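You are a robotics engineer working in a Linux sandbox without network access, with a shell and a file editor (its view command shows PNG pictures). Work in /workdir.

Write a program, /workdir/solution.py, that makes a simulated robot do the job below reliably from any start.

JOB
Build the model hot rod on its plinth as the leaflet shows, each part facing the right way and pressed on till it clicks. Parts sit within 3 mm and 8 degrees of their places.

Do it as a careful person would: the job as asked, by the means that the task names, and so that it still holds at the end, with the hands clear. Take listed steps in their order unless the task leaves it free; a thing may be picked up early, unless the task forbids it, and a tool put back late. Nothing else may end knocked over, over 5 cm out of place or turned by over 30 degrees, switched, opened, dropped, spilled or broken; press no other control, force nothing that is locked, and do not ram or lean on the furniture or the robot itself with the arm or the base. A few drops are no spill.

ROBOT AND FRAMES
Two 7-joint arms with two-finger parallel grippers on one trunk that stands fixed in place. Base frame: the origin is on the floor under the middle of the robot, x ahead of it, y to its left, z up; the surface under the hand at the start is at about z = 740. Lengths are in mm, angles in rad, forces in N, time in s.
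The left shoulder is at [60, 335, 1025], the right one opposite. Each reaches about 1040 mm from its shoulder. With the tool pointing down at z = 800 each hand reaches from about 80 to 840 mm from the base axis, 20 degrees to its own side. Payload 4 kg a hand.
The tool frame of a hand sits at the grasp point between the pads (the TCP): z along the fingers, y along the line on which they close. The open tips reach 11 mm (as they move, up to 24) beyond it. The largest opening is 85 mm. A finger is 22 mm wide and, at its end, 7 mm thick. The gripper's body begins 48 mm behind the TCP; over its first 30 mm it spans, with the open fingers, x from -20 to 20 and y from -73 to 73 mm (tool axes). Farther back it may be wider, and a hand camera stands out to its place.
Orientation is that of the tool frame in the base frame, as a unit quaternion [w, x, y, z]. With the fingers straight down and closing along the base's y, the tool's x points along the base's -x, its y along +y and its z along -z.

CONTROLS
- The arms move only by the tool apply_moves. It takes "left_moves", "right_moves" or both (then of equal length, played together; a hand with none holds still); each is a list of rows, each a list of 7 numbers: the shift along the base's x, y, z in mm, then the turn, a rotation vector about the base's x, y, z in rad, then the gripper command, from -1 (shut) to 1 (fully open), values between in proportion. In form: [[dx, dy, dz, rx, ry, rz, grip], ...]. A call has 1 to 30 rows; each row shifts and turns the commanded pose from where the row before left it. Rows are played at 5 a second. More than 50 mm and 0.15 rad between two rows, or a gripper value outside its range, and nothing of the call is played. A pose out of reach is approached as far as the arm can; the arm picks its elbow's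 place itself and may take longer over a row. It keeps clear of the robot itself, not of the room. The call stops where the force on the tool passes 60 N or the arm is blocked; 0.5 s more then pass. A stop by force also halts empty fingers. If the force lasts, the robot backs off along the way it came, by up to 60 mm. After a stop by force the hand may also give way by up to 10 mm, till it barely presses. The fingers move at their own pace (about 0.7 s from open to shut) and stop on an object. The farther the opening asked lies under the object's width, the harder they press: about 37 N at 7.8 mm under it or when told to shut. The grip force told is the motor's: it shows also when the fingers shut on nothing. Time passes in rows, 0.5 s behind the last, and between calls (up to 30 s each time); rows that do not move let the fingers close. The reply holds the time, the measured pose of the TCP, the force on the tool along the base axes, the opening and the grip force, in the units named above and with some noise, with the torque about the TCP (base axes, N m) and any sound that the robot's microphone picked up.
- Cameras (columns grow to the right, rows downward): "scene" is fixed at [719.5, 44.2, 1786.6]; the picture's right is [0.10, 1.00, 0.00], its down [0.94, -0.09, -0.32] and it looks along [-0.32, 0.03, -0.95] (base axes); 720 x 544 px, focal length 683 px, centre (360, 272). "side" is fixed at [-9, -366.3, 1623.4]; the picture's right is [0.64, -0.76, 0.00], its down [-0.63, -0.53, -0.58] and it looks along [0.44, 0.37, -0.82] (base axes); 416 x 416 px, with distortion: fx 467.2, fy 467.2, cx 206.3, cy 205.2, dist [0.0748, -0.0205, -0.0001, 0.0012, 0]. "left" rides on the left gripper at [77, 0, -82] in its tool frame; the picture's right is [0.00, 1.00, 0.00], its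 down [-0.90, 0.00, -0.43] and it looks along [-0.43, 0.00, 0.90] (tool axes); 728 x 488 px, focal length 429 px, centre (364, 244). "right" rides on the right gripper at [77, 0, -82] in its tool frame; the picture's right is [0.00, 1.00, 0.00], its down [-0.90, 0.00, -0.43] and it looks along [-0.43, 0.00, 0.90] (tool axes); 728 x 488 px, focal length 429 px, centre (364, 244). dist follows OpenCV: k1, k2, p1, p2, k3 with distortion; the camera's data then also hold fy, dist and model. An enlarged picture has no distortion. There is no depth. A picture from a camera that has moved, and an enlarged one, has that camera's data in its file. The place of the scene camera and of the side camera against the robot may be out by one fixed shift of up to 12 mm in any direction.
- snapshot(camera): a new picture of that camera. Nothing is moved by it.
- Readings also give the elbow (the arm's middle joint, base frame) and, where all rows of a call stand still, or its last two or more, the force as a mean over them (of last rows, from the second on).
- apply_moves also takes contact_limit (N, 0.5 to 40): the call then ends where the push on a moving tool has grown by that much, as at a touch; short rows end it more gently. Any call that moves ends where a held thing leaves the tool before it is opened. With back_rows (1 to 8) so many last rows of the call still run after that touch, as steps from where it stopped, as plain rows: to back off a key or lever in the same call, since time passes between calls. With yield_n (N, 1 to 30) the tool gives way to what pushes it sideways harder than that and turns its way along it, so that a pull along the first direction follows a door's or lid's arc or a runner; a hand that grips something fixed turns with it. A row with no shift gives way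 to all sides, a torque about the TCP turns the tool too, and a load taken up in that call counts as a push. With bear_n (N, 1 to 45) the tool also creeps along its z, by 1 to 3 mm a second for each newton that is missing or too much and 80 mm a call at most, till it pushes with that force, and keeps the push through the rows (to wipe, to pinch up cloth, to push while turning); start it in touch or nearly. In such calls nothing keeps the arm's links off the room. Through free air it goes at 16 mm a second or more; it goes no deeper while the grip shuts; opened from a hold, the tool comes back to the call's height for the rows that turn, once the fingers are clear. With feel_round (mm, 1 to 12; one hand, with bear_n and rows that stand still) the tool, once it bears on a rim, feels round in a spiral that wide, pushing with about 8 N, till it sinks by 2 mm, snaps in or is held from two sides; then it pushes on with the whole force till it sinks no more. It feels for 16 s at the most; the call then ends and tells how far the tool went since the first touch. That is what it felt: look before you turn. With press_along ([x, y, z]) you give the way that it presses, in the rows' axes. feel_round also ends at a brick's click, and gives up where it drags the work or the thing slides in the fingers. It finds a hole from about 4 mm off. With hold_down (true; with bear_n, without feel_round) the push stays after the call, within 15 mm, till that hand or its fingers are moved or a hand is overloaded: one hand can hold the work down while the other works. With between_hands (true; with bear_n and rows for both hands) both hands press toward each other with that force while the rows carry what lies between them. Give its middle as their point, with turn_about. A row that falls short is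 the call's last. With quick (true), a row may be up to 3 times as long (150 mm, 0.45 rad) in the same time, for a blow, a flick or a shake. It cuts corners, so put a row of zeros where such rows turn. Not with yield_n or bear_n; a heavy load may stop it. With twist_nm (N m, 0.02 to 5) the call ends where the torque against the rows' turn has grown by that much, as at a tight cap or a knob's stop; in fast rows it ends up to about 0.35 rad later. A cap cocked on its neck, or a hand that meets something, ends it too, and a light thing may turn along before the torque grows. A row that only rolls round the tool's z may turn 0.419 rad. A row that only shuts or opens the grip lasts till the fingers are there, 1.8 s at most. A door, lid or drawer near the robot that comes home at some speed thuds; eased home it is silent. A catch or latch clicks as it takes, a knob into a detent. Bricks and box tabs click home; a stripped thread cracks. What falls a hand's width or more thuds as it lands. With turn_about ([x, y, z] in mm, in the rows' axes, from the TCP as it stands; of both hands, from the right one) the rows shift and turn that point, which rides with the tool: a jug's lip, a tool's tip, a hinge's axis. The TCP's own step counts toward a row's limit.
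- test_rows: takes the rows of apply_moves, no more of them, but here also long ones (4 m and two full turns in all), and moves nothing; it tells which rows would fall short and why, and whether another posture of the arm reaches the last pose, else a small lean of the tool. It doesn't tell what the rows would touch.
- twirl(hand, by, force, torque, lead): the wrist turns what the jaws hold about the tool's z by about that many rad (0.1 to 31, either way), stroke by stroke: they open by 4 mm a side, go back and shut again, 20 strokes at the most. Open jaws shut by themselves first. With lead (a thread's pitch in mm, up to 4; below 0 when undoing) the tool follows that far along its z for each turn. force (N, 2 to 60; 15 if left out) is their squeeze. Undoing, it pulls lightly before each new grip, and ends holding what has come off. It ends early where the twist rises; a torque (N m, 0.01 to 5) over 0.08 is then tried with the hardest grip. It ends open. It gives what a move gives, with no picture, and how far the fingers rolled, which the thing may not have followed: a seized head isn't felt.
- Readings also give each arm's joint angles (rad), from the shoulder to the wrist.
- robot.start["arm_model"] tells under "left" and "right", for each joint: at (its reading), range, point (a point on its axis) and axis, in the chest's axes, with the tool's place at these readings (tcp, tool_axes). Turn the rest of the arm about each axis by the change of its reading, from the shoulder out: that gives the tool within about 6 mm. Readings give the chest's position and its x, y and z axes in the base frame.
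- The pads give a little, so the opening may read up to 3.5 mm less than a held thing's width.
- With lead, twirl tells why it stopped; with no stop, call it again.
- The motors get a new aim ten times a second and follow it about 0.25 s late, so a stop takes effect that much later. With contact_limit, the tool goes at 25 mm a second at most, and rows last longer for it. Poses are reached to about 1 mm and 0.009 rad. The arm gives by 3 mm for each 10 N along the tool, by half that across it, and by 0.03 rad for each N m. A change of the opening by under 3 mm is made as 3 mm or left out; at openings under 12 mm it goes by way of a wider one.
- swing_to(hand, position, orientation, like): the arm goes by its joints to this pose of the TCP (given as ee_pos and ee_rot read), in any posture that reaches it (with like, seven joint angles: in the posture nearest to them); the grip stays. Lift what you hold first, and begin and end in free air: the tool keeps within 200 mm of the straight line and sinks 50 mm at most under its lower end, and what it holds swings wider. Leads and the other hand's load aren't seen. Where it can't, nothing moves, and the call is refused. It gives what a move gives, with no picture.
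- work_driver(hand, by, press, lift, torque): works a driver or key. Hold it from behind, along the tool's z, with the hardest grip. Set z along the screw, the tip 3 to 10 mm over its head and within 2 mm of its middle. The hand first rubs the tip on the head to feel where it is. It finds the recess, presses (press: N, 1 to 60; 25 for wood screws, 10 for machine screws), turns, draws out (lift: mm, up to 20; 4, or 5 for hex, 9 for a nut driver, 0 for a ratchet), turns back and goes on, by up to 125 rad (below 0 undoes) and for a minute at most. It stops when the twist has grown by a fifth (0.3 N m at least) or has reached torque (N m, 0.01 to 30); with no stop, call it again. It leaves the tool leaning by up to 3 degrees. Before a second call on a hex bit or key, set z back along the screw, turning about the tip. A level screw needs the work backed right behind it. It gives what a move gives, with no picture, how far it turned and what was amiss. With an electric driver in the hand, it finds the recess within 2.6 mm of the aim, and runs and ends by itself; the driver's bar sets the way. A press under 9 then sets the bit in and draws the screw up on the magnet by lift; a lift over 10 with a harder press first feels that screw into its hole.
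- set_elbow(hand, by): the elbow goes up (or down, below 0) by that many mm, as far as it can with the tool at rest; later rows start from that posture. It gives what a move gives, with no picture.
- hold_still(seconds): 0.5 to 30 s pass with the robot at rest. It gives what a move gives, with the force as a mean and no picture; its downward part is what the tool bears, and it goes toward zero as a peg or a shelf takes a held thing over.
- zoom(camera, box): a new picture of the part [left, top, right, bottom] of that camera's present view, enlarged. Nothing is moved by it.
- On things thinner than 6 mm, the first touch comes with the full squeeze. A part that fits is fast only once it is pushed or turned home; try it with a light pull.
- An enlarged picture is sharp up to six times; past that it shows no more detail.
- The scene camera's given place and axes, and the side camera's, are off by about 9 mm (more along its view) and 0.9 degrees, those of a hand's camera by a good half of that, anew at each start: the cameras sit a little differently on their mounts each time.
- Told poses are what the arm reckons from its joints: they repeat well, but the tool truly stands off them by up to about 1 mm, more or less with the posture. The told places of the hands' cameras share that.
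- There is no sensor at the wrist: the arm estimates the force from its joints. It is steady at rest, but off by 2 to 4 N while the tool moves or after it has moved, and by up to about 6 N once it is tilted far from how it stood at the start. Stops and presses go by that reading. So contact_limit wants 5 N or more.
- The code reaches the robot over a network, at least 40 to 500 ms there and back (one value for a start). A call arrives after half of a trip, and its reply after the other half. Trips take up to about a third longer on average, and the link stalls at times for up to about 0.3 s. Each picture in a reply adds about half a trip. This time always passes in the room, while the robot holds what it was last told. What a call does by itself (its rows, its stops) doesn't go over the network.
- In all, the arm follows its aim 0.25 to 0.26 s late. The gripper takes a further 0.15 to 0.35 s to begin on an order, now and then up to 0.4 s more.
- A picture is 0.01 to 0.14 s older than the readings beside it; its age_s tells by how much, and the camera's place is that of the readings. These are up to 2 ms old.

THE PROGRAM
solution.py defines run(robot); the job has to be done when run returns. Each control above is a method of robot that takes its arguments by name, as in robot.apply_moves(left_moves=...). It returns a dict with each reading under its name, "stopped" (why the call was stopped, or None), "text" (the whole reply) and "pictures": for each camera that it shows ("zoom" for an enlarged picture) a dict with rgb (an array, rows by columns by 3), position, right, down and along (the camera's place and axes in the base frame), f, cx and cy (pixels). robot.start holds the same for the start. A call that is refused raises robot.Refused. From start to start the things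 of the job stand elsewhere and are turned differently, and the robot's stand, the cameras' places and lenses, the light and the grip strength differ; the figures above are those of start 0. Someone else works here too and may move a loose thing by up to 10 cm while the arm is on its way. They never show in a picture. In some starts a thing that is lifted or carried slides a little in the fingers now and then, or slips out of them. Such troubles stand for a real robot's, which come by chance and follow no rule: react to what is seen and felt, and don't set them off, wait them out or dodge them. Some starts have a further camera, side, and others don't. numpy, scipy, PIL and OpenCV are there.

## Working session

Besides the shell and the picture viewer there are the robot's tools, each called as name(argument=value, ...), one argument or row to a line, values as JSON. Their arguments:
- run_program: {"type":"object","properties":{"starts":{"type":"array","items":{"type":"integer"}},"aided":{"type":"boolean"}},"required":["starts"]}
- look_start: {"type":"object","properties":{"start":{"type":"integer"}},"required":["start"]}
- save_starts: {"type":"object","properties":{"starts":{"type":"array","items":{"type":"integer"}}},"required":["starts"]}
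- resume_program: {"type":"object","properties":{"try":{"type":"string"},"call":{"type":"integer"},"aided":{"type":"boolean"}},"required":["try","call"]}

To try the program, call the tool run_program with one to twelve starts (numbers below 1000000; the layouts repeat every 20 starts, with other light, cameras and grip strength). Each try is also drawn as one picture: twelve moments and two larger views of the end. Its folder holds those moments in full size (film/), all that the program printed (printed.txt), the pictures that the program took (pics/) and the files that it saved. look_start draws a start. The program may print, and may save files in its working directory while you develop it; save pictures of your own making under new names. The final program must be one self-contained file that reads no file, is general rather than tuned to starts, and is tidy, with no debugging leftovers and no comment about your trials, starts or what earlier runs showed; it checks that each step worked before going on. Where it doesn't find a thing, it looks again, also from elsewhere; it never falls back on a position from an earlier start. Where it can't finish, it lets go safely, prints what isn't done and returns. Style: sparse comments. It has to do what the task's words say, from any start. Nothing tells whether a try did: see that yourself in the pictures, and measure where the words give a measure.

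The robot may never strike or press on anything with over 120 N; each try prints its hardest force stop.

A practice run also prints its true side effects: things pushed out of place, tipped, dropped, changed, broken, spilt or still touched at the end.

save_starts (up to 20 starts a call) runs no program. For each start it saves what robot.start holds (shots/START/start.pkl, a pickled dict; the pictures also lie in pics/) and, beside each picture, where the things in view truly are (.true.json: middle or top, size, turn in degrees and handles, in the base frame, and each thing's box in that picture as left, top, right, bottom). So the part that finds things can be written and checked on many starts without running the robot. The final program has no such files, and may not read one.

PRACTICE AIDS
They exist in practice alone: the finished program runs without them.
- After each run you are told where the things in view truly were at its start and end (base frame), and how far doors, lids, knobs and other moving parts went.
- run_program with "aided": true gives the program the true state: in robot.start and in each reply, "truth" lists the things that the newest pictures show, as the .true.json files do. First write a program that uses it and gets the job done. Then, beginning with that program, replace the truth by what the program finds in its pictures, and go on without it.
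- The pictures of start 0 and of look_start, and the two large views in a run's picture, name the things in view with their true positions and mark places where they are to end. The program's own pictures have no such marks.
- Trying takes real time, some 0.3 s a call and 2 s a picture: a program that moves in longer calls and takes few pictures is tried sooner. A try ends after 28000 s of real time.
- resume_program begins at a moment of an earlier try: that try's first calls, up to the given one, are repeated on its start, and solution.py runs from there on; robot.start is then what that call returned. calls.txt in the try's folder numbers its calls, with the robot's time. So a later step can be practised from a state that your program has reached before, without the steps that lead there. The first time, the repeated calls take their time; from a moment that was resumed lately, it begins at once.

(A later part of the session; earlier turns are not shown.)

```bash
cd /workdir && cat src/f_hand.py src/g_layout.py
```

```text
# ---------------------------------------------------------------- the hands

STIFFNESS = 1.9  # N/mm, of an arm that presses on something
TRUNK = Solid([rod((x, y, TABLE), (x, y, top), radius, 12)
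               for x, y, top, radius in ((-30, 0, 1800, 85), (60, 335, 1080, 55), (60, -335, 1080, 55))])


class Trouble(Exception):
    """A step did not go as planned."""


class NoWay(Trouble):
    """An arm cannot get to where it is wanted."""


class Lost(Trouble):
    """A part cannot be found."""


class Unclear(Trouble):
    """A picture does not show how a part is held."""


class Hand:
    """One arm with its gripper and camera."""

    def __init__(self, cell, name):
        self.cell, self.name, self.arm = cell, name, Arm(cell.reading, name)
        self.side = 1 if name == 'left' else -1
        self.correction, self.wood = np.eye(4), None
        self.command, self.refused, self.parked = 85.0, [], self.q
        self.bias, self.effort = np.zeros(3), 0
        self.held, self.hold, self.width = None, None, 0.0
        self.trust = 0.0  # how well a picture has borne out the hold since the part last touched anything
        self.seeds = np.random.default_rng(1).uniform(self.arm.lower, self.arm.limits, (400, 7))
        self.seeds[:, 1] = abs(self.seeds[:, 1]) * 0.6
        self.seeds[:, 0] *= 0.4
        self.seeds[:, 2] *= 0.5

    @property
    def other(self):
        return self.cell.hands[HANDS[self.side > 0]]

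    @property
    def T(self):
        return reading_pose(self.cell.reading, self.name)

    @property
    def q(self):
        return np.array(self.cell.reading[self.name + '_joint angles'])

    @property
    def opening(self):
        return float(np.clip(self.cell.reading[self.name + '_grip_width'], 0, 85))

    @property
    def force(self):
        return np.array(self.cell.reading[self.name + '_ft_force'])

    @property
    def is_empty(self):
        return self.opening < 1.5

    @property
    def load(self):
        return [(self.held.kind.shape, self.T @ self.hold)] if self.held else []

    @property
    def own_spheres(self):
        """Spheres round the hand and its load, in the tool frame."""
        spheres = hand_spheres(self.opening)
        if self.held:
            shape = self.held.kind.shape
            spheres = np.vstack([spheres, np.r_[apply(self.hold, shape.centre), shape.radius]])
        return spheres

    def spheres(self, q):
        """Centres and radii of spheres round the hand, its load and the arm, for each posture."""
        T, joints, _ = self.arm.forward(q)
        local = self.own_spheres
        links = [joints[:, a] + t * (joints[:, b] - joints[:, a])
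                 for a, b, n in ((6, 5, 2), (5, 3, 6), (3, 1, 6)) for t in np.arange(n) / n]
        centres = local[:, :3] @ T[:, :3, :3].transpose(0, 2, 1) + T[:, None, :3, 3]
        radii = np.r_[local[:, 3], 44, 48, 58, [50] * 5, 66, [52] * 5]
        return np.concatenate([centres, np.stack(links, 1)], 1), radii

    def clearance(self, q, low=False, other_q=None):
        """Room to the things, the other arm and the trunk; in low postures the hand itself is among the things."""
        centres, radii = self.spheres(q)
        room = self.cell.room(centres, 30 if low else CLUTTER) - radii
        theirs, their_radii = self.other.spheres(self.other.q if other_q is None else other_q)
        apart = np.linalg.norm(centres[:, :, None] - theirs.reshape(-1, 3), axis=3) - np.tile(their_radii, len(theirs))
        barred = [80 * np.linalg.norm(q - posture, axis=1) - 10 for posture in self.refused]
        trunk = TRUNK.distance(centres[:, :-7].reshape(-1, 3)).reshape(len(centres), -1) - radii[:-7]
        return np.min([room[:, -12 if low else 0:].min(1), (apart.min(2) - radii).min(1), trunk.min(1), *barred], 0)

    def strain(self, q):
        """What speaks against a posture: joints near their ends, a straight arm, a low elbow, a flipped wrist, a long way."""
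        elbow = self.arm.forward(q)[1][:, 3]
        return (40 * np.maximum(0.45 - self.arm.margin(q), 0) ** 2 + 3 * np.maximum(0.7 - q[:, 3], 0)
                + np.maximum(1330 - elbow[:, 2], 0) / 120 + np.maximum(230 - self.side * elbow[:, 1], 0) / 80
                + 3 * np.clip(0.25 - q[:, 5], 0, 0.5) + 0.12 * abs(q - self.q).sum(1))

    def postures(self, goals, seeds=8, room=8, low=False, other_q=None):
        """For each tool pose the easiest clear posture and its strain (inf if there is none)."""
        goals = np.reshape(goals, (-1, 4, 4))
        starts = np.vstack([self.q, self.seeds[:seeds - 1]])
        q, reached = self.arm.solve(np.repeat(goals, seeds, 0), np.tile(starts, (len(goals), 1)), 30, ease=0.35)
        cost = np.full(len(q), np.inf)
        k = np.flatnonzero(reached & (self.arm.margin(q) > 0.08))
        if len(k):
            cost[k] = np.where(self.clearance(q[k], low, other_q) > room, self.strain(q[k]), np.inf)
        best = np.arange(len(goals)) * seeds + cost.reshape(-1, seeds).argmin(1)
        return q[best], cost[best]

    def above(self, tools):
        """The tool poses, each raised into free air."""
        local, raised, lifts = self.own_spheres, np.array(tools), np.arange(0, 260, 10)
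        centres = local[:, :3] @ raised[:, :3, :3].transpose(0, 2, 1) + raised[:, None, :3, 3]
        free = (self.cell.room(centres + lifts[:, None, None, None] * Z) - local[:, 3]).min(2) > 12
        raised[:, 2, 3] += lifts[np.where(free.any(0), free.argmax(0), -1)]
        return raised

    def access(self, tools, backs, other_q=None):
        """For tool poses among the things: postures in free air and down there, and their strain."""
        low, strain = self.postures(tools, low=True, other_q=other_q)
        entries = np.array(tools)
        entries[:, :3, 3] += backs
        high, reached = self.arm.solve(self.above(entries), low)
        reached &= (self.arm.margin(high) > 0.08) & (self.clearance(high, other_q=other_q) > 6)
        return high, low, np.where(reached & (abs(high - low).max(1) < 1), strain, np.inf)

    def is_clear(self, a, b, room):
        """Whether the swing between two postures keeps its distance, less so near its ends."""
        q = np.linspace(a, b, int(abs(b - a).max() / 0.05) + 3)
        found = self.clearance(q)
        tool = self.spheres(q)[0][:, :2].mean(1)
        allowed = [found[k] - 3 + 0.15 * np.linalg.norm(tool - tool[k], axis=1) for k in (0, -1)]
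        return bool((found >= np.minimum(room, np.minimum(*allowed))).all())

    def detours(self, ends):
        """Postures to pass through: the ends drawn back in several ways, and others at random."""
        ways = np.array([(0, 0, 30), (-30, 0, 70), (-80, 0, 150), (0, 120, 30), (-120, 100, 220), (-60, 260, 120)]) * (1, self.side, 1)
        goals = np.array([shifted(T, way) for T in self.arm.forward(ends)[0] for way in ways])
        drawn, reached = self.arm.solve(goals, np.repeat(ends, len(ways), 0))
        scatter = np.random.default_rng(0).normal(size=(50, 7)) * np.linspace(0.3, 1, 50)[:, None]
        others = ends.mean(0) + scatter * [0.6, 0.5, 0.6, 0.5, 1, 1, 0.5]
        return np.vstack([drawn[reached], np.clip(others, self.arm.lower + 0.2, self.arm.limits - 0.2)])

    def exposure(self, q):
        """How far above or beside the middle of the table a load is in these postures."""
        away = self.arm.forward(q.reshape(-1, 7))[0][:, :3, 3] - self.cell.plinth[:3, 3]
        return np.maximum(abs(away) - (130, 480, 170), 0).sum(1).reshape(q.shape[:-1]) / 100

    def route(self, goal, room=25):
        """Postures that lead to the goal, the goal last."""
        ends = np.array([self.q, goal])
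        if self.is_clear(*ends, room):
            return [goal]
        vias = self.detours(ends)
        stops, clear = np.vstack([ends, vias[self.clearance(vias) > room]]), set()
        lengths = np.linalg.norm((stops[:, None] - stops) * [1, 1, 1, 1, 0.6, 0.6, 0.3], axis=2) + 0.2
        if self.held:
            lengths += 2 * self.exposure(stops) + 3 * self.exposure((stops[:, None] + stops) / 2)
        while (after := dijkstra(lengths, indices=1, return_predecessors=True)[1])[0] >= 0:
            path = [0]
            while path[-1] != 1 and ((leg := (path[-1], after[path[-1]])) in clear or self.is_clear(*stops[list(leg)], room)):
                clear.add(leg)
                path.append(leg[1])
            if path[-1] == 1:
                return stops[path[1:]]
            lengths[leg] = lengths[leg[::-1]] = 0
        raise NoWay(f'no clear way for the {self.name} arm')

    def swing(self, goal, splits=2):
        T = self.arm.forward(goal)[0][0]
        path = self.arm.forward(np.linspace(self.q, goal, 9))[0][:, :3, 3]
        if splits == 0 or np.linalg.norm(path - np.linspace(path[0], path[-1], 9), axis=1).max() < 60:
            x, y, z, w = Rotation.from_matrix(T[:3, :3]).as_quat()
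            try:
                stopped = self.cell.call('swing_to', hand=self.name, position=T[:3, 3].tolist(),
                                         orientation=[w, x, y, z], like=goal.tolist())['stopped']
                if stopped:
                    raise Trouble(f'the {self.name} arm was stopped: {stopped}')
                return
            except self.cell.robot.Refused:
                if splits == 0:
                    self.refused.append((self.q + goal) / 2)
                    raise
        self.swing((self.q + goal) / 2, splits - 1)
        self.swing(goal, splits - 1)

    def travel(self, goal):
        """Goes to a posture through free air, by another way where a swing is refused."""
        for _ in range(4):
            with suppress(self.cell.robot.Refused):
                for stop in self.route(goal):
                    self.swing(stop)
                return
            note('refused', self.refused[-1], goal)
        raise NoWay(f'the {self.name} arm finds no way')

    def rows(self, shift, twist=np.zeros(3), step=30.0, count=1):
        n = int(max(count, np.ceil(np.linalg.norm(shift) / step), np.ceil(np.linalg.norm(twist) / 0.12)))
        return [(np.r_[shift, twist] / n).tolist() + [self.command / 42.5 - 1]] * n

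    def play(self, rows, **options):
        while True:
            reply = self.cell.call('apply_moves', **{self.name + '_moves': rows[:30]}, **options)
            rows = rows[30:]
            if reply['stopped'] or not rows:
                return reply

    def move(self, T, step=30.0, **options):
        """Goes to a tool pose in a straight line."""
        now = self.T
        twist = turn_vector(T[:3, :3] @ now[:3, :3].T)
        return self.play(self.rows(T[:3, 3] - now[:3, 3], twist, step), **options)

    def glide(self, T, touch=None):
        """A straight move that has to arrive; with touch it gives up at that much contact."""
        reply = self.move(T, **({'contact_limit': touch} if touch else {}))
        if reply['stopped'] or gap(self.T, T)[0] > 4:
            raise Trouble(f'the {self.name} hand did not get through: {reply["stopped"] or "out of reach"}')

    def shift(self, by, step=30.0, **options):
        return self.play(self.rows(np.asarray(by, float), step=step), **options)

    def feed(self, goal, way, unloaded, force):
        """Moves along a way toward a pose till the push reaches a force; gives how far short of it the hand stays."""
        if (short := (goal[:3, 3] - self.T[:3, 3]) @ way) > 5:
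            self.shift((short + 1) * way, step=1.0, contact_limit=6)
        for _ in range(25):
            short = (goal[:3, 3] - self.T[:3, 3]) @ way
            if short < 1.2 or (unloaded - self.force) @ way > force:
                break
            self.shift(1.8 * way, step=0.9)
        note('fed', short, self.T[:3, 3] - goal[:3, 3], self.force)
        return short

    def withdraw(self):
        """Rises into free air; an empty hand first takes its weight off and backs out along its fingers."""
        if self.force[2] > 15:
            self.shift(self.force[2] / STIFFNESS * Z, step=5.0)
        if not self.held and self.above([self.T])[0, 2, 3] > self.T[2, 3] + 15:
            self.move(self.T @ pose(-40 * Z), step=10.0)
        self.move(self.above([self.T])[0])

    def set_opening(self, opening):
        self.command = float(np.clip(opening, 0, 85))
        return self.play(self.rows(np.zeros(3), count=3))

    def zoom(self, point, radius, tiles):
        """The view round a point, put together from tiles x tiles enlarged pictures."""
        wide = self.cell.robot.start['pictures'][self.name]
        size = np.array(wide['rgb'].shape[1::-1])
        q = apply(inverse(self.T @ CAMERA @ self.correction), point)
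        eighths = np.clip(np.ceil(16 * wide['f'] * radius / q[2] / size[1] / tiles), 1, 8 // tiles)
        tile = (size * eighths / 8).astype(int)
        middle = wide['f'] * q[:2] / q[2] + [wide['cx'], wide['cy']]
        corner = np.clip(middle - tile * tiles / 2, 0, size - tile * tiles).astype(int)
        boxes = [[np.r_[corner + tile * (i, j), corner + tile * (i + 1, j + 1)].tolist() for i in range(tiles)]
                 for j in range(tiles)]
        grid = [[self.cell.robot.zoom(camera=self.name, box=b)['pictures']['zoom'] for b in row] for row in boxes]
        return grid[0][0] if tiles == 1 else dict(grid[0][0], rgb=stitched([[p['rgb'] for p in row] for row in grid]))

    def look(self, point=None, radius=None, tiles=1, settle=True):
        """A picture from this hand: the whole view, or enlarged round a point."""
        if settle:
            self.cell.call('hold_still', seconds=0.5)
        if point is None:
            picture = self.cell.robot.snapshot(camera=self.name)['pictures'][self.name]
        else:
            picture = self.zoom(point, radius, tiles)
        view = View(picture, self.correction)
        view.hand, view.tool = self, self.T
        view.blockers = [(fingers(round(self.opening)), self.T), (gripper(round(self.other.opening)), self.other.T)]
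        return view

    def go_any(self, goals):
        """Travels to the easiest of these tool poses, if there is one."""
        q, cost = self.postures(np.array(goals), seeds=5, room=25)
        for k in np.argsort(cost)[:3]:
            if cost[k] < 9:
                try:
                    self.travel(q[k])
                    return True
                except NoWay:
                    continue
        return False

    def go_view(self, point, direction, distance, rolls=(0, 0.4, -0.4, np.pi), high=0.1):
        """Takes the camera to where it sees the point along the direction, high in its picture."""
        eye, axes = point - distance * unit(direction), frame(direction, X)
        return self.go_any([pose(eye, axes @ turn(roll * Z) @ turn(-high * X)) @ inverse(CAMERA) for roll in rolls])

    def park(self):
        place = np.array([300, 450 * self.side, 1030])
        if np.linalg.norm(self.T[:3, 3] - place) > 20:
            self.go_any([pose(place, turn(a * Z) @ DOWN) for a in np.arange(8) * np.pi / 4])
        self.parked = self.q


# ---------------------------------------------------------------- finding the big things

def table_grid(middle, half, cell):
    spans = [m + np.arange(-h, h + cell, cell) for m, h in zip(middle, half)]
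    return np.stack(np.meshgrid(*spans, indexing='ij'), -1)


def on_grid(view, image, grid, z):
    return sample(image, view.project(np.dstack([grid, np.full(grid.shape[:2], z)]))[0])


def level_edges(views, grid, z):
    """Edge directions (at the double angle) on which the pictures agree at this height."""
    total, count = 0, 0
    for view in views:
        image = on_grid(view, view.softened, grid, z).astype(np.float32)
        valid = cv2.erode(on_grid(view, view.free, grid, z), np.ones((5, 5))) > 0
        gx, gy = (cv2.Scharr(image, -1, *d, scale=1 / 32) for d in ((0, 1), (1, 0)))
        field = np.dstack([(gx * gx - gy * gy).sum(2), 2 * (gx * gy).sum(2)])
        size = np.linalg.norm(field, axis=2) + 1e-6
        weight = saturate(0.4 * np.sqrt(size) / (image.mean(2) + 15)) * valid / size
        total, count = total + field * weight[..., None], count + valid
    return cv2.GaussianBlur(np.float32(total / (count[..., None] + 0.3)), (0, 0), 1.3)


def sweep(views, shape, middle, half, degrees, count, cell=3.0):
    """The likeliest upright poses of a big shape within a patch of the table, by its level edges."""
    k = shape.seen_edges(np.array([-900.0, 0, 3000]))
    k = k[abs(shape.tangents[k, 2]) < 0.1]
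    heights = (shape.edge_points[k, 2] / 8).round() * 8
    reach = int(np.linalg.norm(shape.corners[:, :2], axis=1).max() / cell) + 2
    grid = table_grid(middle, np.add(half, reach * cell), cell)
    scores = 0
    for height in np.unique(heights):
        level = k[heights == height]
        if shape.lengths[level].sum() < 0.06 * shape.lengths[k].sum():
            continue
        field, found = level_edges(views, grid, TABLE + shape.edge_points[level, 2].mean()), []
        for yaw in np.radians(degrees):
            R = turn(yaw * Z)
            cells = (shape.edge_points[level] @ R.T / cell).round().astype(int) + reach
            angle = 2 * np.arctan2(*(shape.tangents[level] @ R.T).T[1::-1])
            kernel = np.zeros((2 * reach + 1, 2 * reach + 1, 2), np.float32)
            weights = -np.c_[np.cos(angle), np.sin(angle)] * shape.lengths[level, None]
            np.add.at(kernel, (cells[:, 0], cells[:, 1]), weights)
            found.append(cv2.matchTemplate(field, kernel, cv2.TM_CCORR))
        scores = scores + np.array(found)
    poses = []
    for _ in range(count):
        a, i, j = np.unravel_index(scores.argmax(), scores.shape)
        poses.append(pose((*grid[i + reach, j + reach], TABLE), turn(np.radians(degrees[a]) * Z)))
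        scores[max(a - 3, 0):a + 4, max(i - 8, 0):i + 9, max(j - 8, 0):j + 9] = -np.inf
    return poses


def springs(shifts, turns, R=np.eye(3)):
    """The stiffness for a fit in which a pose is trusted to so many mm and rad, in the axes R."""
    axes = np.kron(np.eye(2), R)
    return axes @ np.diag(10 / np.r_[shifts * np.ones(3), turns * np.ones(3)] ** 2) @ axes.T


ON_TABLE = springs((50, 50, 0.6), (0.002, 0.002, 1))


def best_of(found):
    return max(found, key=lambda pair: pair[0])


def best_fit(views, shape, guesses):
    """The support and the pose of the guess that fits the pictures best."""
    fitted = [fit(views, shape, T, (8, 3, 1.5), ON_TABLE, starts=8) for T in guesses]
    return best_of((firm(*edge_support(views, shape, T)), T) for T in fitted)


def firm(support, length):
    return support * length / (length + 200)


def rough_fit(view, shape, T):
    """Where a shape is according to a camera that may still be out by a centimetre."""
    T = shifted(T, slide_onto(view, shape, T, 14))
    return fit([view], shape, T, (6, 3, 1.5), springs(6, (0.012, 0.012, 0.05)), starts=12, every=2)


def share_shown(view, shape, T):
    return view.shows(apply(T, shape.edge_points[::10])).mean()


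def rough_support(views, shape, T):
    found = [edge_support([view], shape, rough_fit(view, shape, T))
             for view in views if share_shown(view, shape, T) > 0.3]
    return sum(s * length for s, length in found) / (sum(length for _, length in found) + 200)


def carried(arm):
    """The step of a point at the end of this arm, for a step at its root."""
    return np.block([[np.eye(3), np.cross(arm, np.eye(3))], [np.zeros((3, 3)), np.eye(3)]])


def calibrate(views, T):
    """Finds how each hand's camera sits on its mount, and the plinth's pose, from views of the chassis."""
    hands = list({view.hand.name: view.hand for view in views}.values())
    for rough in (True, False, False):
        pivot, rows = apply(T, CHASSIS.centre), []
        for view in views:
            view.T = view.told @ view.hand.correction
            own = rough_fit(view, CHASSIS, T) if rough else fit([view], CHASSIS, T, (2, 0.8), springs(3, 0.008))
            seen = np.r_[apply(own, CHASSIS.centre) - pivot, turn_vector(own[:3, :3] @ T[:3, :3].T)]
            J = np.hstack([np.eye(6)] + [-carried(pivot - view.eye) @ np.kron(np.eye(2), view.T[:3, :3])
                                         * (hand is view.hand) for hand in hands])
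            slip = carried(pivot - view.tool[:3, 3]) * np.repeat([0.5, 0.0012], 3)
            noise = np.linalg.inv(Matches([view], CHASSIS, own, 0.8).information() / 30 + springs(60, 0.2))
            rows.append((J, np.linalg.inv(noise + slip @ slip.T + np.diag([0, 0, 0, 1e-5, 1e-5, 0])), seen))
        prior = np.r_[0, 0, 10, 1e7, 1e7, 0, np.tile(np.repeat([0.05, 1e4], 3), len(hands))]
        away = np.r_[0, 0, TABLE - T[2, 3], np.cross(T[:3, 2], Z), -np.ravel(
            [np.r_[hand.correction[:3, 3], turn_vector(hand.correction[:3, :3])] for hand in hands])]
        trust = np.ones(len(rows))
        for _ in range(6):
            H = np.diag(prior) + sum(t * J.T @ W @ J for t, (J, W, _) in zip(trust, rows))
            step = np.linalg.solve(H, prior * away + sum(t * J.T @ W @ seen for t, (J, W, seen) in zip(trust, rows)))
            trust = [1 / (1 + (seen - J @ step) @ W @ (seen - J @ step) / 12) for J, W, seen in rows]
        T = nudged(T, step[:6], pivot)
        for hand, own in zip(hands, step[6:].reshape(-1, 6)):
            hand.correction = hand.correction @ pose(own[:3], turn(own[3:]))
    return T, [seen - J @ step for J, W, seen in rows]
```

```bash
cd /workdir && cat src/g_search.py src/h_grasps.py
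```

```text
# ---------------------------------------------------------------- finding the parts

SIGHTS = sphere_points(240)
BEARINGS = np.arange(8) * np.pi / 8
GROUND = TABLE + np.array([0, BOARD])
STOREYS = [TABLE + np.array(heights) for heights in ((15.6, 27), (38, DECK, 58), (68, 79, 90, 100))]
LYING = springs((50, 50, 1.2), (0.018, 0.018, 5))


def upright_on(ups, count):
    """All turns, count for each, that bring these directions of a part upward."""
    spins = np.array([turn(a * Z) for a in np.arange(count) * 2 * np.pi / count])
    return (spins[None] @ np.array([frame(up, across(up)).T for up in ups])[:, None]).reshape(-1, 3, 3)


def resting_faces(shape):
    """The part's upward direction in each stable way of lying, and the angle at which it would topple."""
    inner = np.random.default_rng(0).uniform(shape.low, shape.high, (20000, 3))
    weight = inner[shape.distance(inner) < 0].mean(0)
    hull, found = ConvexHull(shape.corners), []
    sides = np.diff(shape.corners[hull.simplices], axis=1)
    for plane in hull.equations[np.argsort(-np.linalg.norm(np.cross(sides[:, 0], sides[:, 1]), axis=1))]:
        if all(plane[:3] @ up > -0.985 for up, _ in found):
            local = (shape.corners - weight) @ frame(plane[:3], across(plane[:3]))
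            height = local[:, 2].max()
            margin = -ConvexHull(local[local[:, 2] > height - 0.15, :2], qhull_options='QJ').equations[:, 2].max()
            if margin > 0.3:
                found.append((-plane[:3], np.arctan2(margin, height)))
    return found


def resting(shape, R):
    """The pose of a shape, so turned, that touches the floor under the origin."""
    return pose(-R @ shape.centre * [1, 1, 0] - Z * (shape.corners @ R[2]).min(), R)


def laid_down(kind, T, floors):
    """The stable pose on one of the floors that is nearest to T."""
    up = max((T[:3, :3] @ up for up, _ in kind.faces), key=lambda up: up[2])
    lying = resting(kind.shape, turn(unit(np.cross(up, Z)) * np.arccos(min(up[2], 1))) @ T[:3, :3])
    x, y, z = apply(T, kind.shape.centre) - apply(lying, kind.shape.centre)
    return shifted(lying, (x, y, min(floors, key=lambda floor: abs(floor - z))))


class Templates:
    """What a shape shows from each of many directions, as a fixed number of edge and surface points."""
    EDGES, SPOTS = 64, 24

    def __init__(self, shape):
        self.shape = shape
        edges, spots, self.weights = [], [], []
        for sight in SIGHTS:
            eye = shape.centre + 400 * sight
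            k = shape.seen_edges(eye)
            lengths = np.cumsum(shape.lengths[k] * np.linalg.norm(np.cross(shape.tangents[k], sight), axis=1))
            edges.append(k[np.searchsorted(lengths, (np.arange(self.EDGES) + 0.5) / self.EDGES * lengths[-1])])
            k, areas = shape.seen_spots(eye)
            areas = np.cumsum(areas)
            spots.append(k[np.searchsorted(areas, (np.arange(self.SPOTS) + 0.5) / self.SPOTS * areas[-1])])
            self.weights.append(np.r_[[lengths[-1] / self.EDGES] * self.EDGES,
                                      [COLOUR_WEIGHT * areas[-1] / self.SPOTS] * self.SPOTS])
        self.points = np.float32(np.hstack([shape.edge_points[edges], shape.spots[spots]]) - shape.centre)
        self.tangents, self.weights = np.float32(shape.tangents[edges]), np.float32(self.weights)
        self.paints, layers = np.unique(shape.spot_paints[spots].astype(str), return_inverse=True)
        self.layers = layers.reshape(len(SIGHTS), -1) + len(BEARINGS)

    def evidence(self, view, uv, pixels, reach):
        """Layers of the picture round uv, in cells: edges by their bearing, then the paints."""
        steps = (np.arange(4 * reach + 2) - 2 * reach - 0.5) * pixels / 2
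        at = uv + np.stack(np.meshgrid(steps, steps), -1)
        level = int(np.clip(np.log2(pixels / 1.7), 0, 3))
        field = sample(view.edge_field(level), at / 2 ** level)
        size = np.linalg.norm(field, axis=2, keepdims=True) + 1e-9
        agree = np.maximum(-field @ np.float32([np.cos(2 * BEARINGS), np.sin(2 * BEARINGS)]) / size, 0)
        edges = cv2.dilate(saturate(np.sqrt(size)) * agree ** 2, np.ones((3, 3)))
        edges -= 0.2 + 0.4 * cv2.blur(edges.mean(2), (7, 7))[..., None]
        colours = view.colours(at)
        layers = np.dstack([edges] + [paint_evidence(colours, paint) for paint in self.paints])
        layers *= sample(view.free, at)[..., None] / 255
        return layers.reshape(2 * reach + 1, 2, 2 * reach + 1, 2, -1).mean((1, 3)).transpose(2, 0, 1)

    def scores(self, view, place, turns, heights, moves, cell):
        """The evidence in one view for each turn of the shape, at each move from the place."""
        uv, depth = view.project(place)
        pixels = cell * view.f / depth
        to_cells = (view.project(place + np.eye(3))[0] - uv) / pixels
        sight = (unit(view.eye - place) @ turns @ SIGHTS.T).argmax(1)
        carry = np.float32(turns.transpose(0, 2, 1) @ to_cells)
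        cells = np.rint(self.points[sight] @ carry + np.float32(heights[:, None, None] * to_cells[2])).astype(int)
        along = self.tangents[sight] @ carry
        bearing = np.rint(np.arctan2(along[..., 1], along[..., 0]) / BEARINGS[1]).astype(int) % len(BEARINGS)
        shifts, which = np.unique(np.rint(moves @ to_cells).astype(int), axis=0, return_inverse=True)
        reach = abs(cells).max() + abs(shifts).max()
        width = 2 * reach + 1
        index = (np.hstack([bearing, self.layers[sight]]) * width + cells[..., 1] + reach) * width + cells[..., 0] + reach
        used = np.zeros((len(BEARINGS) + len(self.paints)) * width ** 2, bool)
        used[index] = True
        table = np.float32(self.evidence(view, uv, pixels, reach)).ravel()[np.flatnonzero(used)[:, None] + shifts @ [1, width]]
        rows = np.arange(len(turns) + 1) * index.shape[1]
        matrix = csr_matrix((self.weights[sight].ravel(), (np.cumsum(used) - 1)[index].ravel(), rows),
                            (len(turns), len(table)))
        return (matrix @ table)[:, which.ravel()]

    def search(self, views, xy, turns, floors, count):
        """The likeliest distinct poses near a spot of the table, each with its score."""
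        shape = self.shape
        cell = shape.radius / 11
        corners = shape.outermost - shape.centre
        heights = -(turns[:, 2] @ corners.T).min(1) - 10
        place = np.r_[xy, min(floors) + 10]
        moves = np.array([(i * cell, j * cell, floor - min(floors)) for i in range(-8, 9) for j in range(-8, 9)
                          for floor in floors if i * i + j * j <= 68])
        total = np.zeros((len(turns), len(moves)), np.float32)
        for view in views:
            total += self.scores(view, place, turns, heights, moves, cell) / len(views)
            keep = np.argsort(-total.max(1))[:max(len(turns) // 4, 400)]
            total, turns, heights = total[keep], turns[keep], heights[keep]
        found = []
        for scores, R, height in zip(total, turns, heights):
            if all(np.trace(T[:3, :3].T @ R) < 1 + 2 * np.cos(0.4) for _, T in found):
                found.append((scores.max(), pose(place + moves[scores.argmax()] + height * Z - R @ shape.centre, R)))
                if len(found) == count:
                    break
        return found


def judge(views, shape, T):
    """How much of the pictures a pose accounts for, and how well it does so (about 0.3 to 1 if right)."""
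    (edges, length), (paints, area) = edge_support(views, shape, T), paint_support(views, shape, T)
    score = (edges - 0.2) * length + COLOUR_WEIGHT * paints * area
    return score / len(views), score / (0.5 * length + 0.7 * COLOUR_WEIGHT * area + 40)


def own_paints(colours, shape):
    """From 0 to 1, how far the colours are among the main paints of a shape."""
    paints, counts = np.unique(shape.spot_paints.astype(str), return_counts=True)
    return np.max([min(3 * count / counts.sum(), 1) * paint_evidence(colours, paint).clip(0)
                   for paint, count in zip(paints, counts)], 0)


def likely_spots(views, shape, middle, half, floors, count):
    """Places in a patch of the table that have the shape's paints, unlike the ground round them."""
    grid = table_grid(middle, half, 3.0)
    total = seen = 0
    for view in views:
        uv = view.project(np.dstack([grid, np.full(grid.shape[:2], np.mean(floors) + 14)]))[0]
        free = sample(view.free, uv) / 255
        total, seen = total + free * own_paints(view.colours(uv), shape), seen + free
    near, wide = (cv2.GaussianBlur(total / (seen + 1), (0, 0), spread) for spread in (min(shape.radius / 8, 4), 12))
    response, spots = near - wide, []
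    while len(spots) < count and response.max() > 0.02:
        spots.append(grid[np.unravel_index(response.argmax(), response.shape)])
        response[np.linalg.norm(grid - spots[-1], axis=2) < 0.8 * shape.radius] = 0
    return spots


def stands_out(views, shape, T):
    """1 if the ground round the shape has other colours than its own; 0 if it has the same, or is off the table."""
    ring = circle(apply(T, shape.centre), Z, shape.radius + 5, 24)
    colours = np.vstack([np.zeros(3)] + [view.colours(view.project(ring)[0][None])[0, view.shows(ring)] for view in views])
    foreign = (colours[:, 0] < -0.08) & (colours[:, 2] < 0) & (ring[0, 2] < TABLE + DECK)
    return np.clip(min(1.6 - 2.5 * own_paints(colours, shape).mean(), 2.2 - 3.5 * foreign.mean()), 0, 1)


def is_borne(shape, T, things):
    """Whether the shape could lie like this on the table and the things: not sunk in, not afloat, not toppling."""
    points, centre = apply(T, np.vstack([shape.outermost, shape.spots[::2]])), apply(T, shape.centre)
    gaps = np.min([points[:, 2] - TABLE] + [
        other.distance(apply(inverse(U), points)) for other, U in things
        if other is not STAND_ZONE and np.linalg.norm(apply(U, other.centre) - centre) < other.radius + shape.radius], 0)
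    feet = points[gaps < 2.2] - centre
    return abs(gaps.min()) < 2.2 and (feet @ circle(np.zeros(3), Z, 1, 12).T).max(0).min() > -4


def sightings(cell, views, kind, spots, floors, things, guesses=(), count=5):
    """Fitted poses of a part at these spots, the best first, as (score, quality, pose)."""
    def likeliest(turns):
        rough = []
        for xy in spots:
            seeing = [view for view in views if view.shows(np.r_[xy, max(floors) + 12][None], 15)[0]] or views
            rough += kind.templates.search(seeing, xy, turns, floors, count)
        rough.sort(key=lambda pair: -pair[0])
        return kind.distinct([T for _, T in rough], 4, 0.3)[:count]

    def rated(T, favour):
        score, quality = np.multiply(judge(views, kind.shape, T), stands_out(views, kind.shape, T))
        return score * (favour if is_borne(kind.shape, T, things) else 1), quality, T

    fitted = [fit(views, kind.shape, T) for T in [*guesses, *likeliest(kind.turns)]]
    pairs = [(T, laid_down(kind, T, floors)) for T in [*guesses, *fitted, *likeliest(kind.lying_turns)]]
    lying = kind.distinct([flat for T, flat in pairs if gap(flat, T)[1] < 0.5], 1.0, 0.04)
    found = [rated(T, 1.1) for T in fitted] + [rated(fit(views, kind.shape, T, stiffness=LYING), 1.25) for T in lying]
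    return sorted((f for f in found if cell.has_room(kind.shape, f[2])), key=lambda f: -f[0])


def search_patch(cell, views, kinds, middle, half, floors):
    """Finds one part for each entry of kinds, as far as they show; gives (kind, pose) pairs."""
    views = [view.behind(cell.standing_over(floors) + cell.loose()) for view in views]
    found, missing, things = [], sorted(kinds, key=EASIEST_FIRST.index), cell.things()
    for count, least in ((3, 0.4), (5, 0.3), (8, 0.22)) if min(floors) == TABLE else ((4, 0.4),):
        for kind in list(missing):
            spots = likely_spots(views, kind.shape, middle, half, floors, count)
            for _, quality, T in sightings(cell, views, kind, spots, floors, things)[:1]:
                if quality > least:
                    found.append((kind, T))
                    missing.remove(kind)
                    things.append((kind.shape, T))
                    views = [view.behind([(kind.shape, T)]) for view in views]
    return found


# ---------------------------------------------------------------- ways to hold a part

HALF_ROLL = pose(R=turn(np.pi * Z))
STEEPEST, REGRASP, ROOMY = 1.26, 4.0, 12.0
SPARE, SNUG = 9, 4  # how much wider than a part the fingers open: as a rule, and at the least


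def pinches(shape, axis):
    """Sound pinches along an axis, each as (tool pose on the part, width, middle of contact, its spread)."""
    u = across(axis)
    steps = np.arange(-np.ceil(shape.radius), shape.radius) + 0.5
    cells = (steps[:, None, None] * u + steps[:, None] * np.cross(axis, u)).reshape(-1, 3)
    cells += shape.centre - axis * (shape.centre @ axis)
    low, high = shape.spans(cells, axis)
    cells, low, high = (values[low < high] for values in (cells, low, high))
    found, pitch = [], np.sqrt(len(cells)) / 18 + 0.5
    for angle in np.arange(48) * np.pi / 24:
        R = frame(turn(angle * axis) @ u, axis)
        x, _, z = (cells @ R).T
        sides = np.arange(-12, 13) * 1.3 * pitch + (x.min() + x.max()) / 2
        sides, tips = (v.reshape(-1, 1) for v in np.meshgrid(sides, np.arange(z.min() + 5, z.max() + 8, pitch)))

        def faces(margin):
            under = (abs(x - sides) < 11 + margin) & (z < tips + margin)
            return np.where(under, low, 99).min(1), np.where(under, high, -99).max(1)

        (bottom, top), (outer_bottom, outer_top) = faces(-1.5), faces(1.5)
        contact = (abs(x - sides) < 11) & (z < tips) & (low < bottom[:, None] + 0.6) & (high > top[:, None] - 0.6)
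        sound = (outer_top - top < 0.25) & (bottom - outer_bottom < 0.25) & (contact.sum(1) > 5)
        sound &= ~((abs(x - sides) < 20) & (z < tips - 40)).any(1) & (top - bottom < 76)
        for k in np.flatnonzero(sound):
            width, level, touched = top[k] - bottom[k], (top[k] + bottom[k]) / 2, cells[contact[k]]
            found.append((pose(R @ (sides[k, 0], level, tips[k, 0] - tip_reach(width)), R), width,
                          touched.mean(0) + level * axis, np.sqrt(touched.var(0).sum())))
    return found


def tilt_of(tools):
    return np.arccos(np.clip(-tools[..., 2, 2], -1, 1))


@lru_cache(None)
def swept_hand(width, spare=SPARE):
    """The space that the gripper needs to close on a thing of this width, and points on its surface."""
    opening = min(width + spare, 85)
    pad = box(11, (width / 2, opening / 2 + 7.5), (tip_reach(opening) - 37.5, tip_reach(width)))
    solid = Solid([pad, pad * [1, -1, 1]] + gripper(opening).pieces[2:])
    fine, coarse = solid.surface(3.0)[0], solid.surface(9.0)[0]
    return solid, np.vstack([fine[fine[:, 2] > -40], coarse[coarse[:, 2] <= -40], *solid.pieces[:2]])


def tightest(tool, width, things, spare=SPARE):
    """The least room between the gripper and the things, with a point and its distance that prove it."""
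    solid, points = swept_hand(round(width), spare)
    points = apply(tool, points)
    found = (ROOMY, np.zeros(3), ROOMY)
    for shape, T in things:
        local = apply(inverse(T), points)
        near = np.flatnonzero(((local > shape.low - ROOMY) & (local < shape.high + ROOMY)).all(1))
        if not len(near):
            continue
        apart = shape.distance(local[near])
        if shape in (MAT, RACK):
            apart = np.where(apart > 0, 3 * apart + 1.3, apart)
        if apart.min() < found[0]:
            found = (apart.min(), points[near[apart.argmin()]], max(apart.min(), 0))
        if shape not in (MAT, RACK) and apart.min() < found[0] + 4:
            theirs = apply(T, shape.edge_points)
            apart = solid.distance(apply(inverse(tool), theirs))
            if apart.min() < found[0]:
                found = (apart.min(), theirs[apart.argmin()], 0)
    return found


def floor_cost(tools, width, floor):
    """What speaks against each of these tool poses over a floor of this height."""
    solid = swept_hand(round(width))[0]
    tilt, room = tilt_of(tools), (tools[:, 2, :3] @ solid.outermost.T).min(1) + tools[:, 2, 3] - floor
    return np.where((tilt < STEEPEST) & (room > 0.1), tilt ** 2 + 2 / np.maximum(room, 1), np.inf)


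def room_cost(room):
    return np.where(room > 1.2, 5 / np.maximum(room, 1), np.inf)


class Grasps:
    """All pinches on a kind of part, what speaks against each, and how they turn it over on the table."""

    def __init__(self, kind):
        found = [pinch for axis in kind.pinch_axes for pinch in pinches(kind.shape, axis)]
        found += [(G @ HALF_ROLL, *rest) for G, *rest in found]
        self.tools, self.widths, middles, spreads = (np.array(v) for v in zip(*found))
        self.by_width = [(w, np.flatnonzero(self.widths.round() == w)) for w in np.unique(self.widths.round())]
        self.family = np.unique(self.tools[:, :3, :3].round(3) + 0.0, axis=0, return_inverse=True)[1].ravel()
        on_pad = np.einsum('nji,nj->ni', self.tools[:, :3, :3], middles - self.tools[:, :3, 3])
        depths = np.minimum(tip_reach(self.widths) - on_pad[:, 2], 12 - abs(on_pad[:, 0])).clip(1, 12)
        self.costs = (5 / (np.minimum(spreads, 7) + 0.5) + 9 / depths
                      + 0.03 * np.linalg.norm(middles - kind.shape.centre, axis=1))
        axes = self.tools[:, :3, 1]
        lever = np.linalg.norm(np.cross(middles * [1, 1, 0], axes), axis=1)
        self.push_costs = np.where(abs(axes[:, 2]) < 0.3, np.minimum(20 * lever / spreads ** 2, 16) + 16 / spreads ** 2, np.inf)
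        self.push_costs += 4 * kind.round * (self.tools[:, 2, 0] < 0)  # a camera over the car is in the other hand's way
        faces = [face for face in kind.faces if face[1] > 0.11] + [(X, 0)] * kind.round
        self.rests = [resting(kind.shape, frame(up, across(up)).T) for up, _ in faces]
        self.releases = [(k, T, 0.3 / (topple + 0.1)) for k, (T, (_, topple)) in enumerate(zip(self.rests, faces))]
        for k, (up, topple) in enumerate(faces):
            self.releases += [(k, shifted(self.rests[k], height * Z), 0.3 / topple + height / 4)
                              for height in (3.5, 6.5) if topple > 0.25]
            self.releases += [(k, resting(kind.shape, self.rests[k][:3, :3] @ turn(lean * axis)), 0.3 / topple + 3)
                              for axis in kind.pinch_axes if abs(axis @ up) < 0.25 and topple > 0.25
                              for lean in min(0.26, 0.55 * topple) * np.array([1, -1])]
        self.taking = np.array([self.floor_costs(T, 0) for T in self.rests]) + self.costs
        self.leaving = np.array([self.floor_costs(T, 0) + cost + REGRASP for _, T, cost in self.releases])

    def floor_costs(self, T, floor):
        costs = np.empty(len(self.tools))
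        for width, k in self.by_width:
            costs[k] = floor_cost(T @ self.tools[k], width, floor)
        return costs

    def mount_costs(self, T):
        tilt = tilt_of(T @ self.tools)
        return np.where(tilt < 0.9, 25 * tilt ** 2 + self.push_costs, np.inf)


class Rooms:
    """Upper bounds on the room that each grasp has at one pose of the part, made exact on demand."""

    def __init__(self, grasps, T, things, wanted, spare=SPARE):
        self.grasps, self.tools, self.things, self.spare = grasps, T @ grasps.tools, things, spare
        self.bounds = np.where(wanted, ROOMY, 0)
        self.exact = ~wanted

    def settle(self, k):
        """Works out grasp k, and what follows for the others; tells whether that was known already."""
        if self.exact[k]:
            return True
        room, point, apart = tightest(self.tools[k], self.grasps.widths[k], self.things, self.spare)
        for width, j in self.grasps.by_width:
            j = j[(self.bounds[j] > max(apart, 1.2)) & ~self.exact[j]]
            if len(j):
                local = np.einsum('nji,nj->ni', self.tools[j, :3, :3], point - self.tools[j, :3, 3])
                solid = swept_hand(round(width), self.spare)[0]
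                self.bounds[j] = np.minimum(self.bounds[j], solid.distance(local).clip(0) + apart)
        self.bounds[k], self.exact[k] = room, True
        return False


class Kind:
    """A kind of part: it is best pressed on over its crown, and twins are the turns that leave it as it is.

    It goes on leaning about its y axis where that keeps the gripper off the parts behind it."""

    def __init__(self, name, side, model, pinch_axes, crown, twins=(0,), depth=5.0, lean=0.0):
        self.name, self.side, self.pinch_axes, self.crown, self.depth = name, side, pinch_axes, crown, depth
        self.shape, self.lean = Shape(*model), pose(R=turn(lean * Y))
        self.twins = [pose(R=turn(a * Z)) for a in twins]
        self.round = len(twins) > 2

    @cached_property
    def faces(self):
        return resting_faces(self.shape)

    @cached_property
    def templates(self):
        return Templates(self.shape)

    @cached_property
    def grasps(self):
        return Grasps(self)

    @cached_property
    def turns(self):
        ups = [turn(a * Y) @ Z for a in np.linspace(0, np.pi, 17)] if self.round else sphere_points(250)
        return upright_on(ups, 36)

    @cached_property
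    def lying_turns(self):
        return upright_on([Z, -Z, X] if self.round else [up for up, _ in self.faces], 48)

    def distinct(self, poses, distance, angle):
        kept = []
        for T in poses:
            if not any(self.same(T, other, distance, angle) for other in kept):
                kept.append(T)
        return kept

    def same(self, A, B, distance=3.0, angle=0.3):
        return any(np.less(gap(A @ twin, B, self.shape.centre), (distance, angle)).all() for twin in self.twins)


SPINS, HALF_TURNS = np.arange(24) * np.pi / 12, (0, np.pi)
NARROW = Kind('narrow wheel', 'left', wheel_model(20.0, 12.0), [Y], (0, 0, 12), SPINS, 8.7)
WIDE = Kind('wide wheel', 'right', wheel_model(24.9, 22.0), [Y], (0, 0, 22), SPINS, 18.5)
ENGINE = Kind('engine block', 'left', engine_model(), [X, Y], (0, 0, 35))
BLOWER = Kind('blower', 'left', blower_model(), [X, Y, Z], (0, 0, 20))
SCOOP = Kind('air scoop', 'left', scoop_model(), [X, Y, Z], (2, 0, 18))
RADIATOR = Kind('radiator', 'left', radiator_model(), [X, Y], (0, 0, 44))
LAMPS = Kind('headlamp bar', 'left', lamps_model(), [X, Y, Z], (0, 0, 12), lean=-0.08)
EXHAUST = Kind('exhaust', 'left', exhaust_model(), [X, Y], (0, -5, 31))
BODY = Kind('body', 'right', body_model(), [X, Y], (0, 0, 9))
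SEAT = Kind('seat', 'right', seat_model(), [X, Y, Z], (-3, 0, 11))
COLUMN = Kind('steering column', 'right', column_model(), [X, Y], (-3, 0, 42))
WINDSCREEN = Kind('windscreen', 'right', windscreen_model(), [X, Y], (0, 0, 33), HALF_TURNS)
ROLL_BAR = Kind('roll bar', 'right', roll_bar_model(), [X, Y], (0, 0, 64), HALF_TURNS)
TANK = Kind('tank', 'right', tank_model(), [X, Y], (0, 0, 35), HALF_TURNS)
EASIEST_FIRST = [BODY, ENGINE, SCOOP, RADIATOR, TANK, ROLL_BAR, WIDE, NARROW, EXHAUST, SEAT, BLOWER, WINDSCREEN,
                 LAMPS, COLUMN]

ENGINE_TOP, BLOWER_TOP, FLOOR, DASH = DECK + 30, DECK + 44.7, DECK + 8.5, DECK + 30.4
LEAFLET = [(kind, pose((x, side * y, z), frame(side * Y, side * X)))
           for kind, (x, y, z) in ((NARROW, FRONT_AXLE), (WIDE, REAR_AXLE)) for side in (1, -1)] + [
    (ENGINE, pose((-48, 0, DECK))),
    (EXHAUST, pose((-48, -31, DECK))), (EXHAUST, pose((-48, 31, DECK)) @ HALF_ROLL),
    (BLOWER, pose((-48, 0, ENGINE_TOP))), (SCOOP, pose((-48, 0, BLOWER_TOP))),
    (LAMPS, pose((-104, 0, DECK))), (RADIATOR, pose((-87, 0, DECK))),
    (BODY, pose((26, 0, DECK))),
    (COLUMN, pose((9, -12.5, FLOOR))), (SEAT, pose((40, -12.5, FLOOR))), (SEAT, pose((40, 12.5, FLOOR))),
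    (WINDSCREEN, pose((-6, 0, DASH))),
    (TANK, pose((97, 0, DECK))), (ROLL_BAR, pose((73, 0, DECK)))]
```

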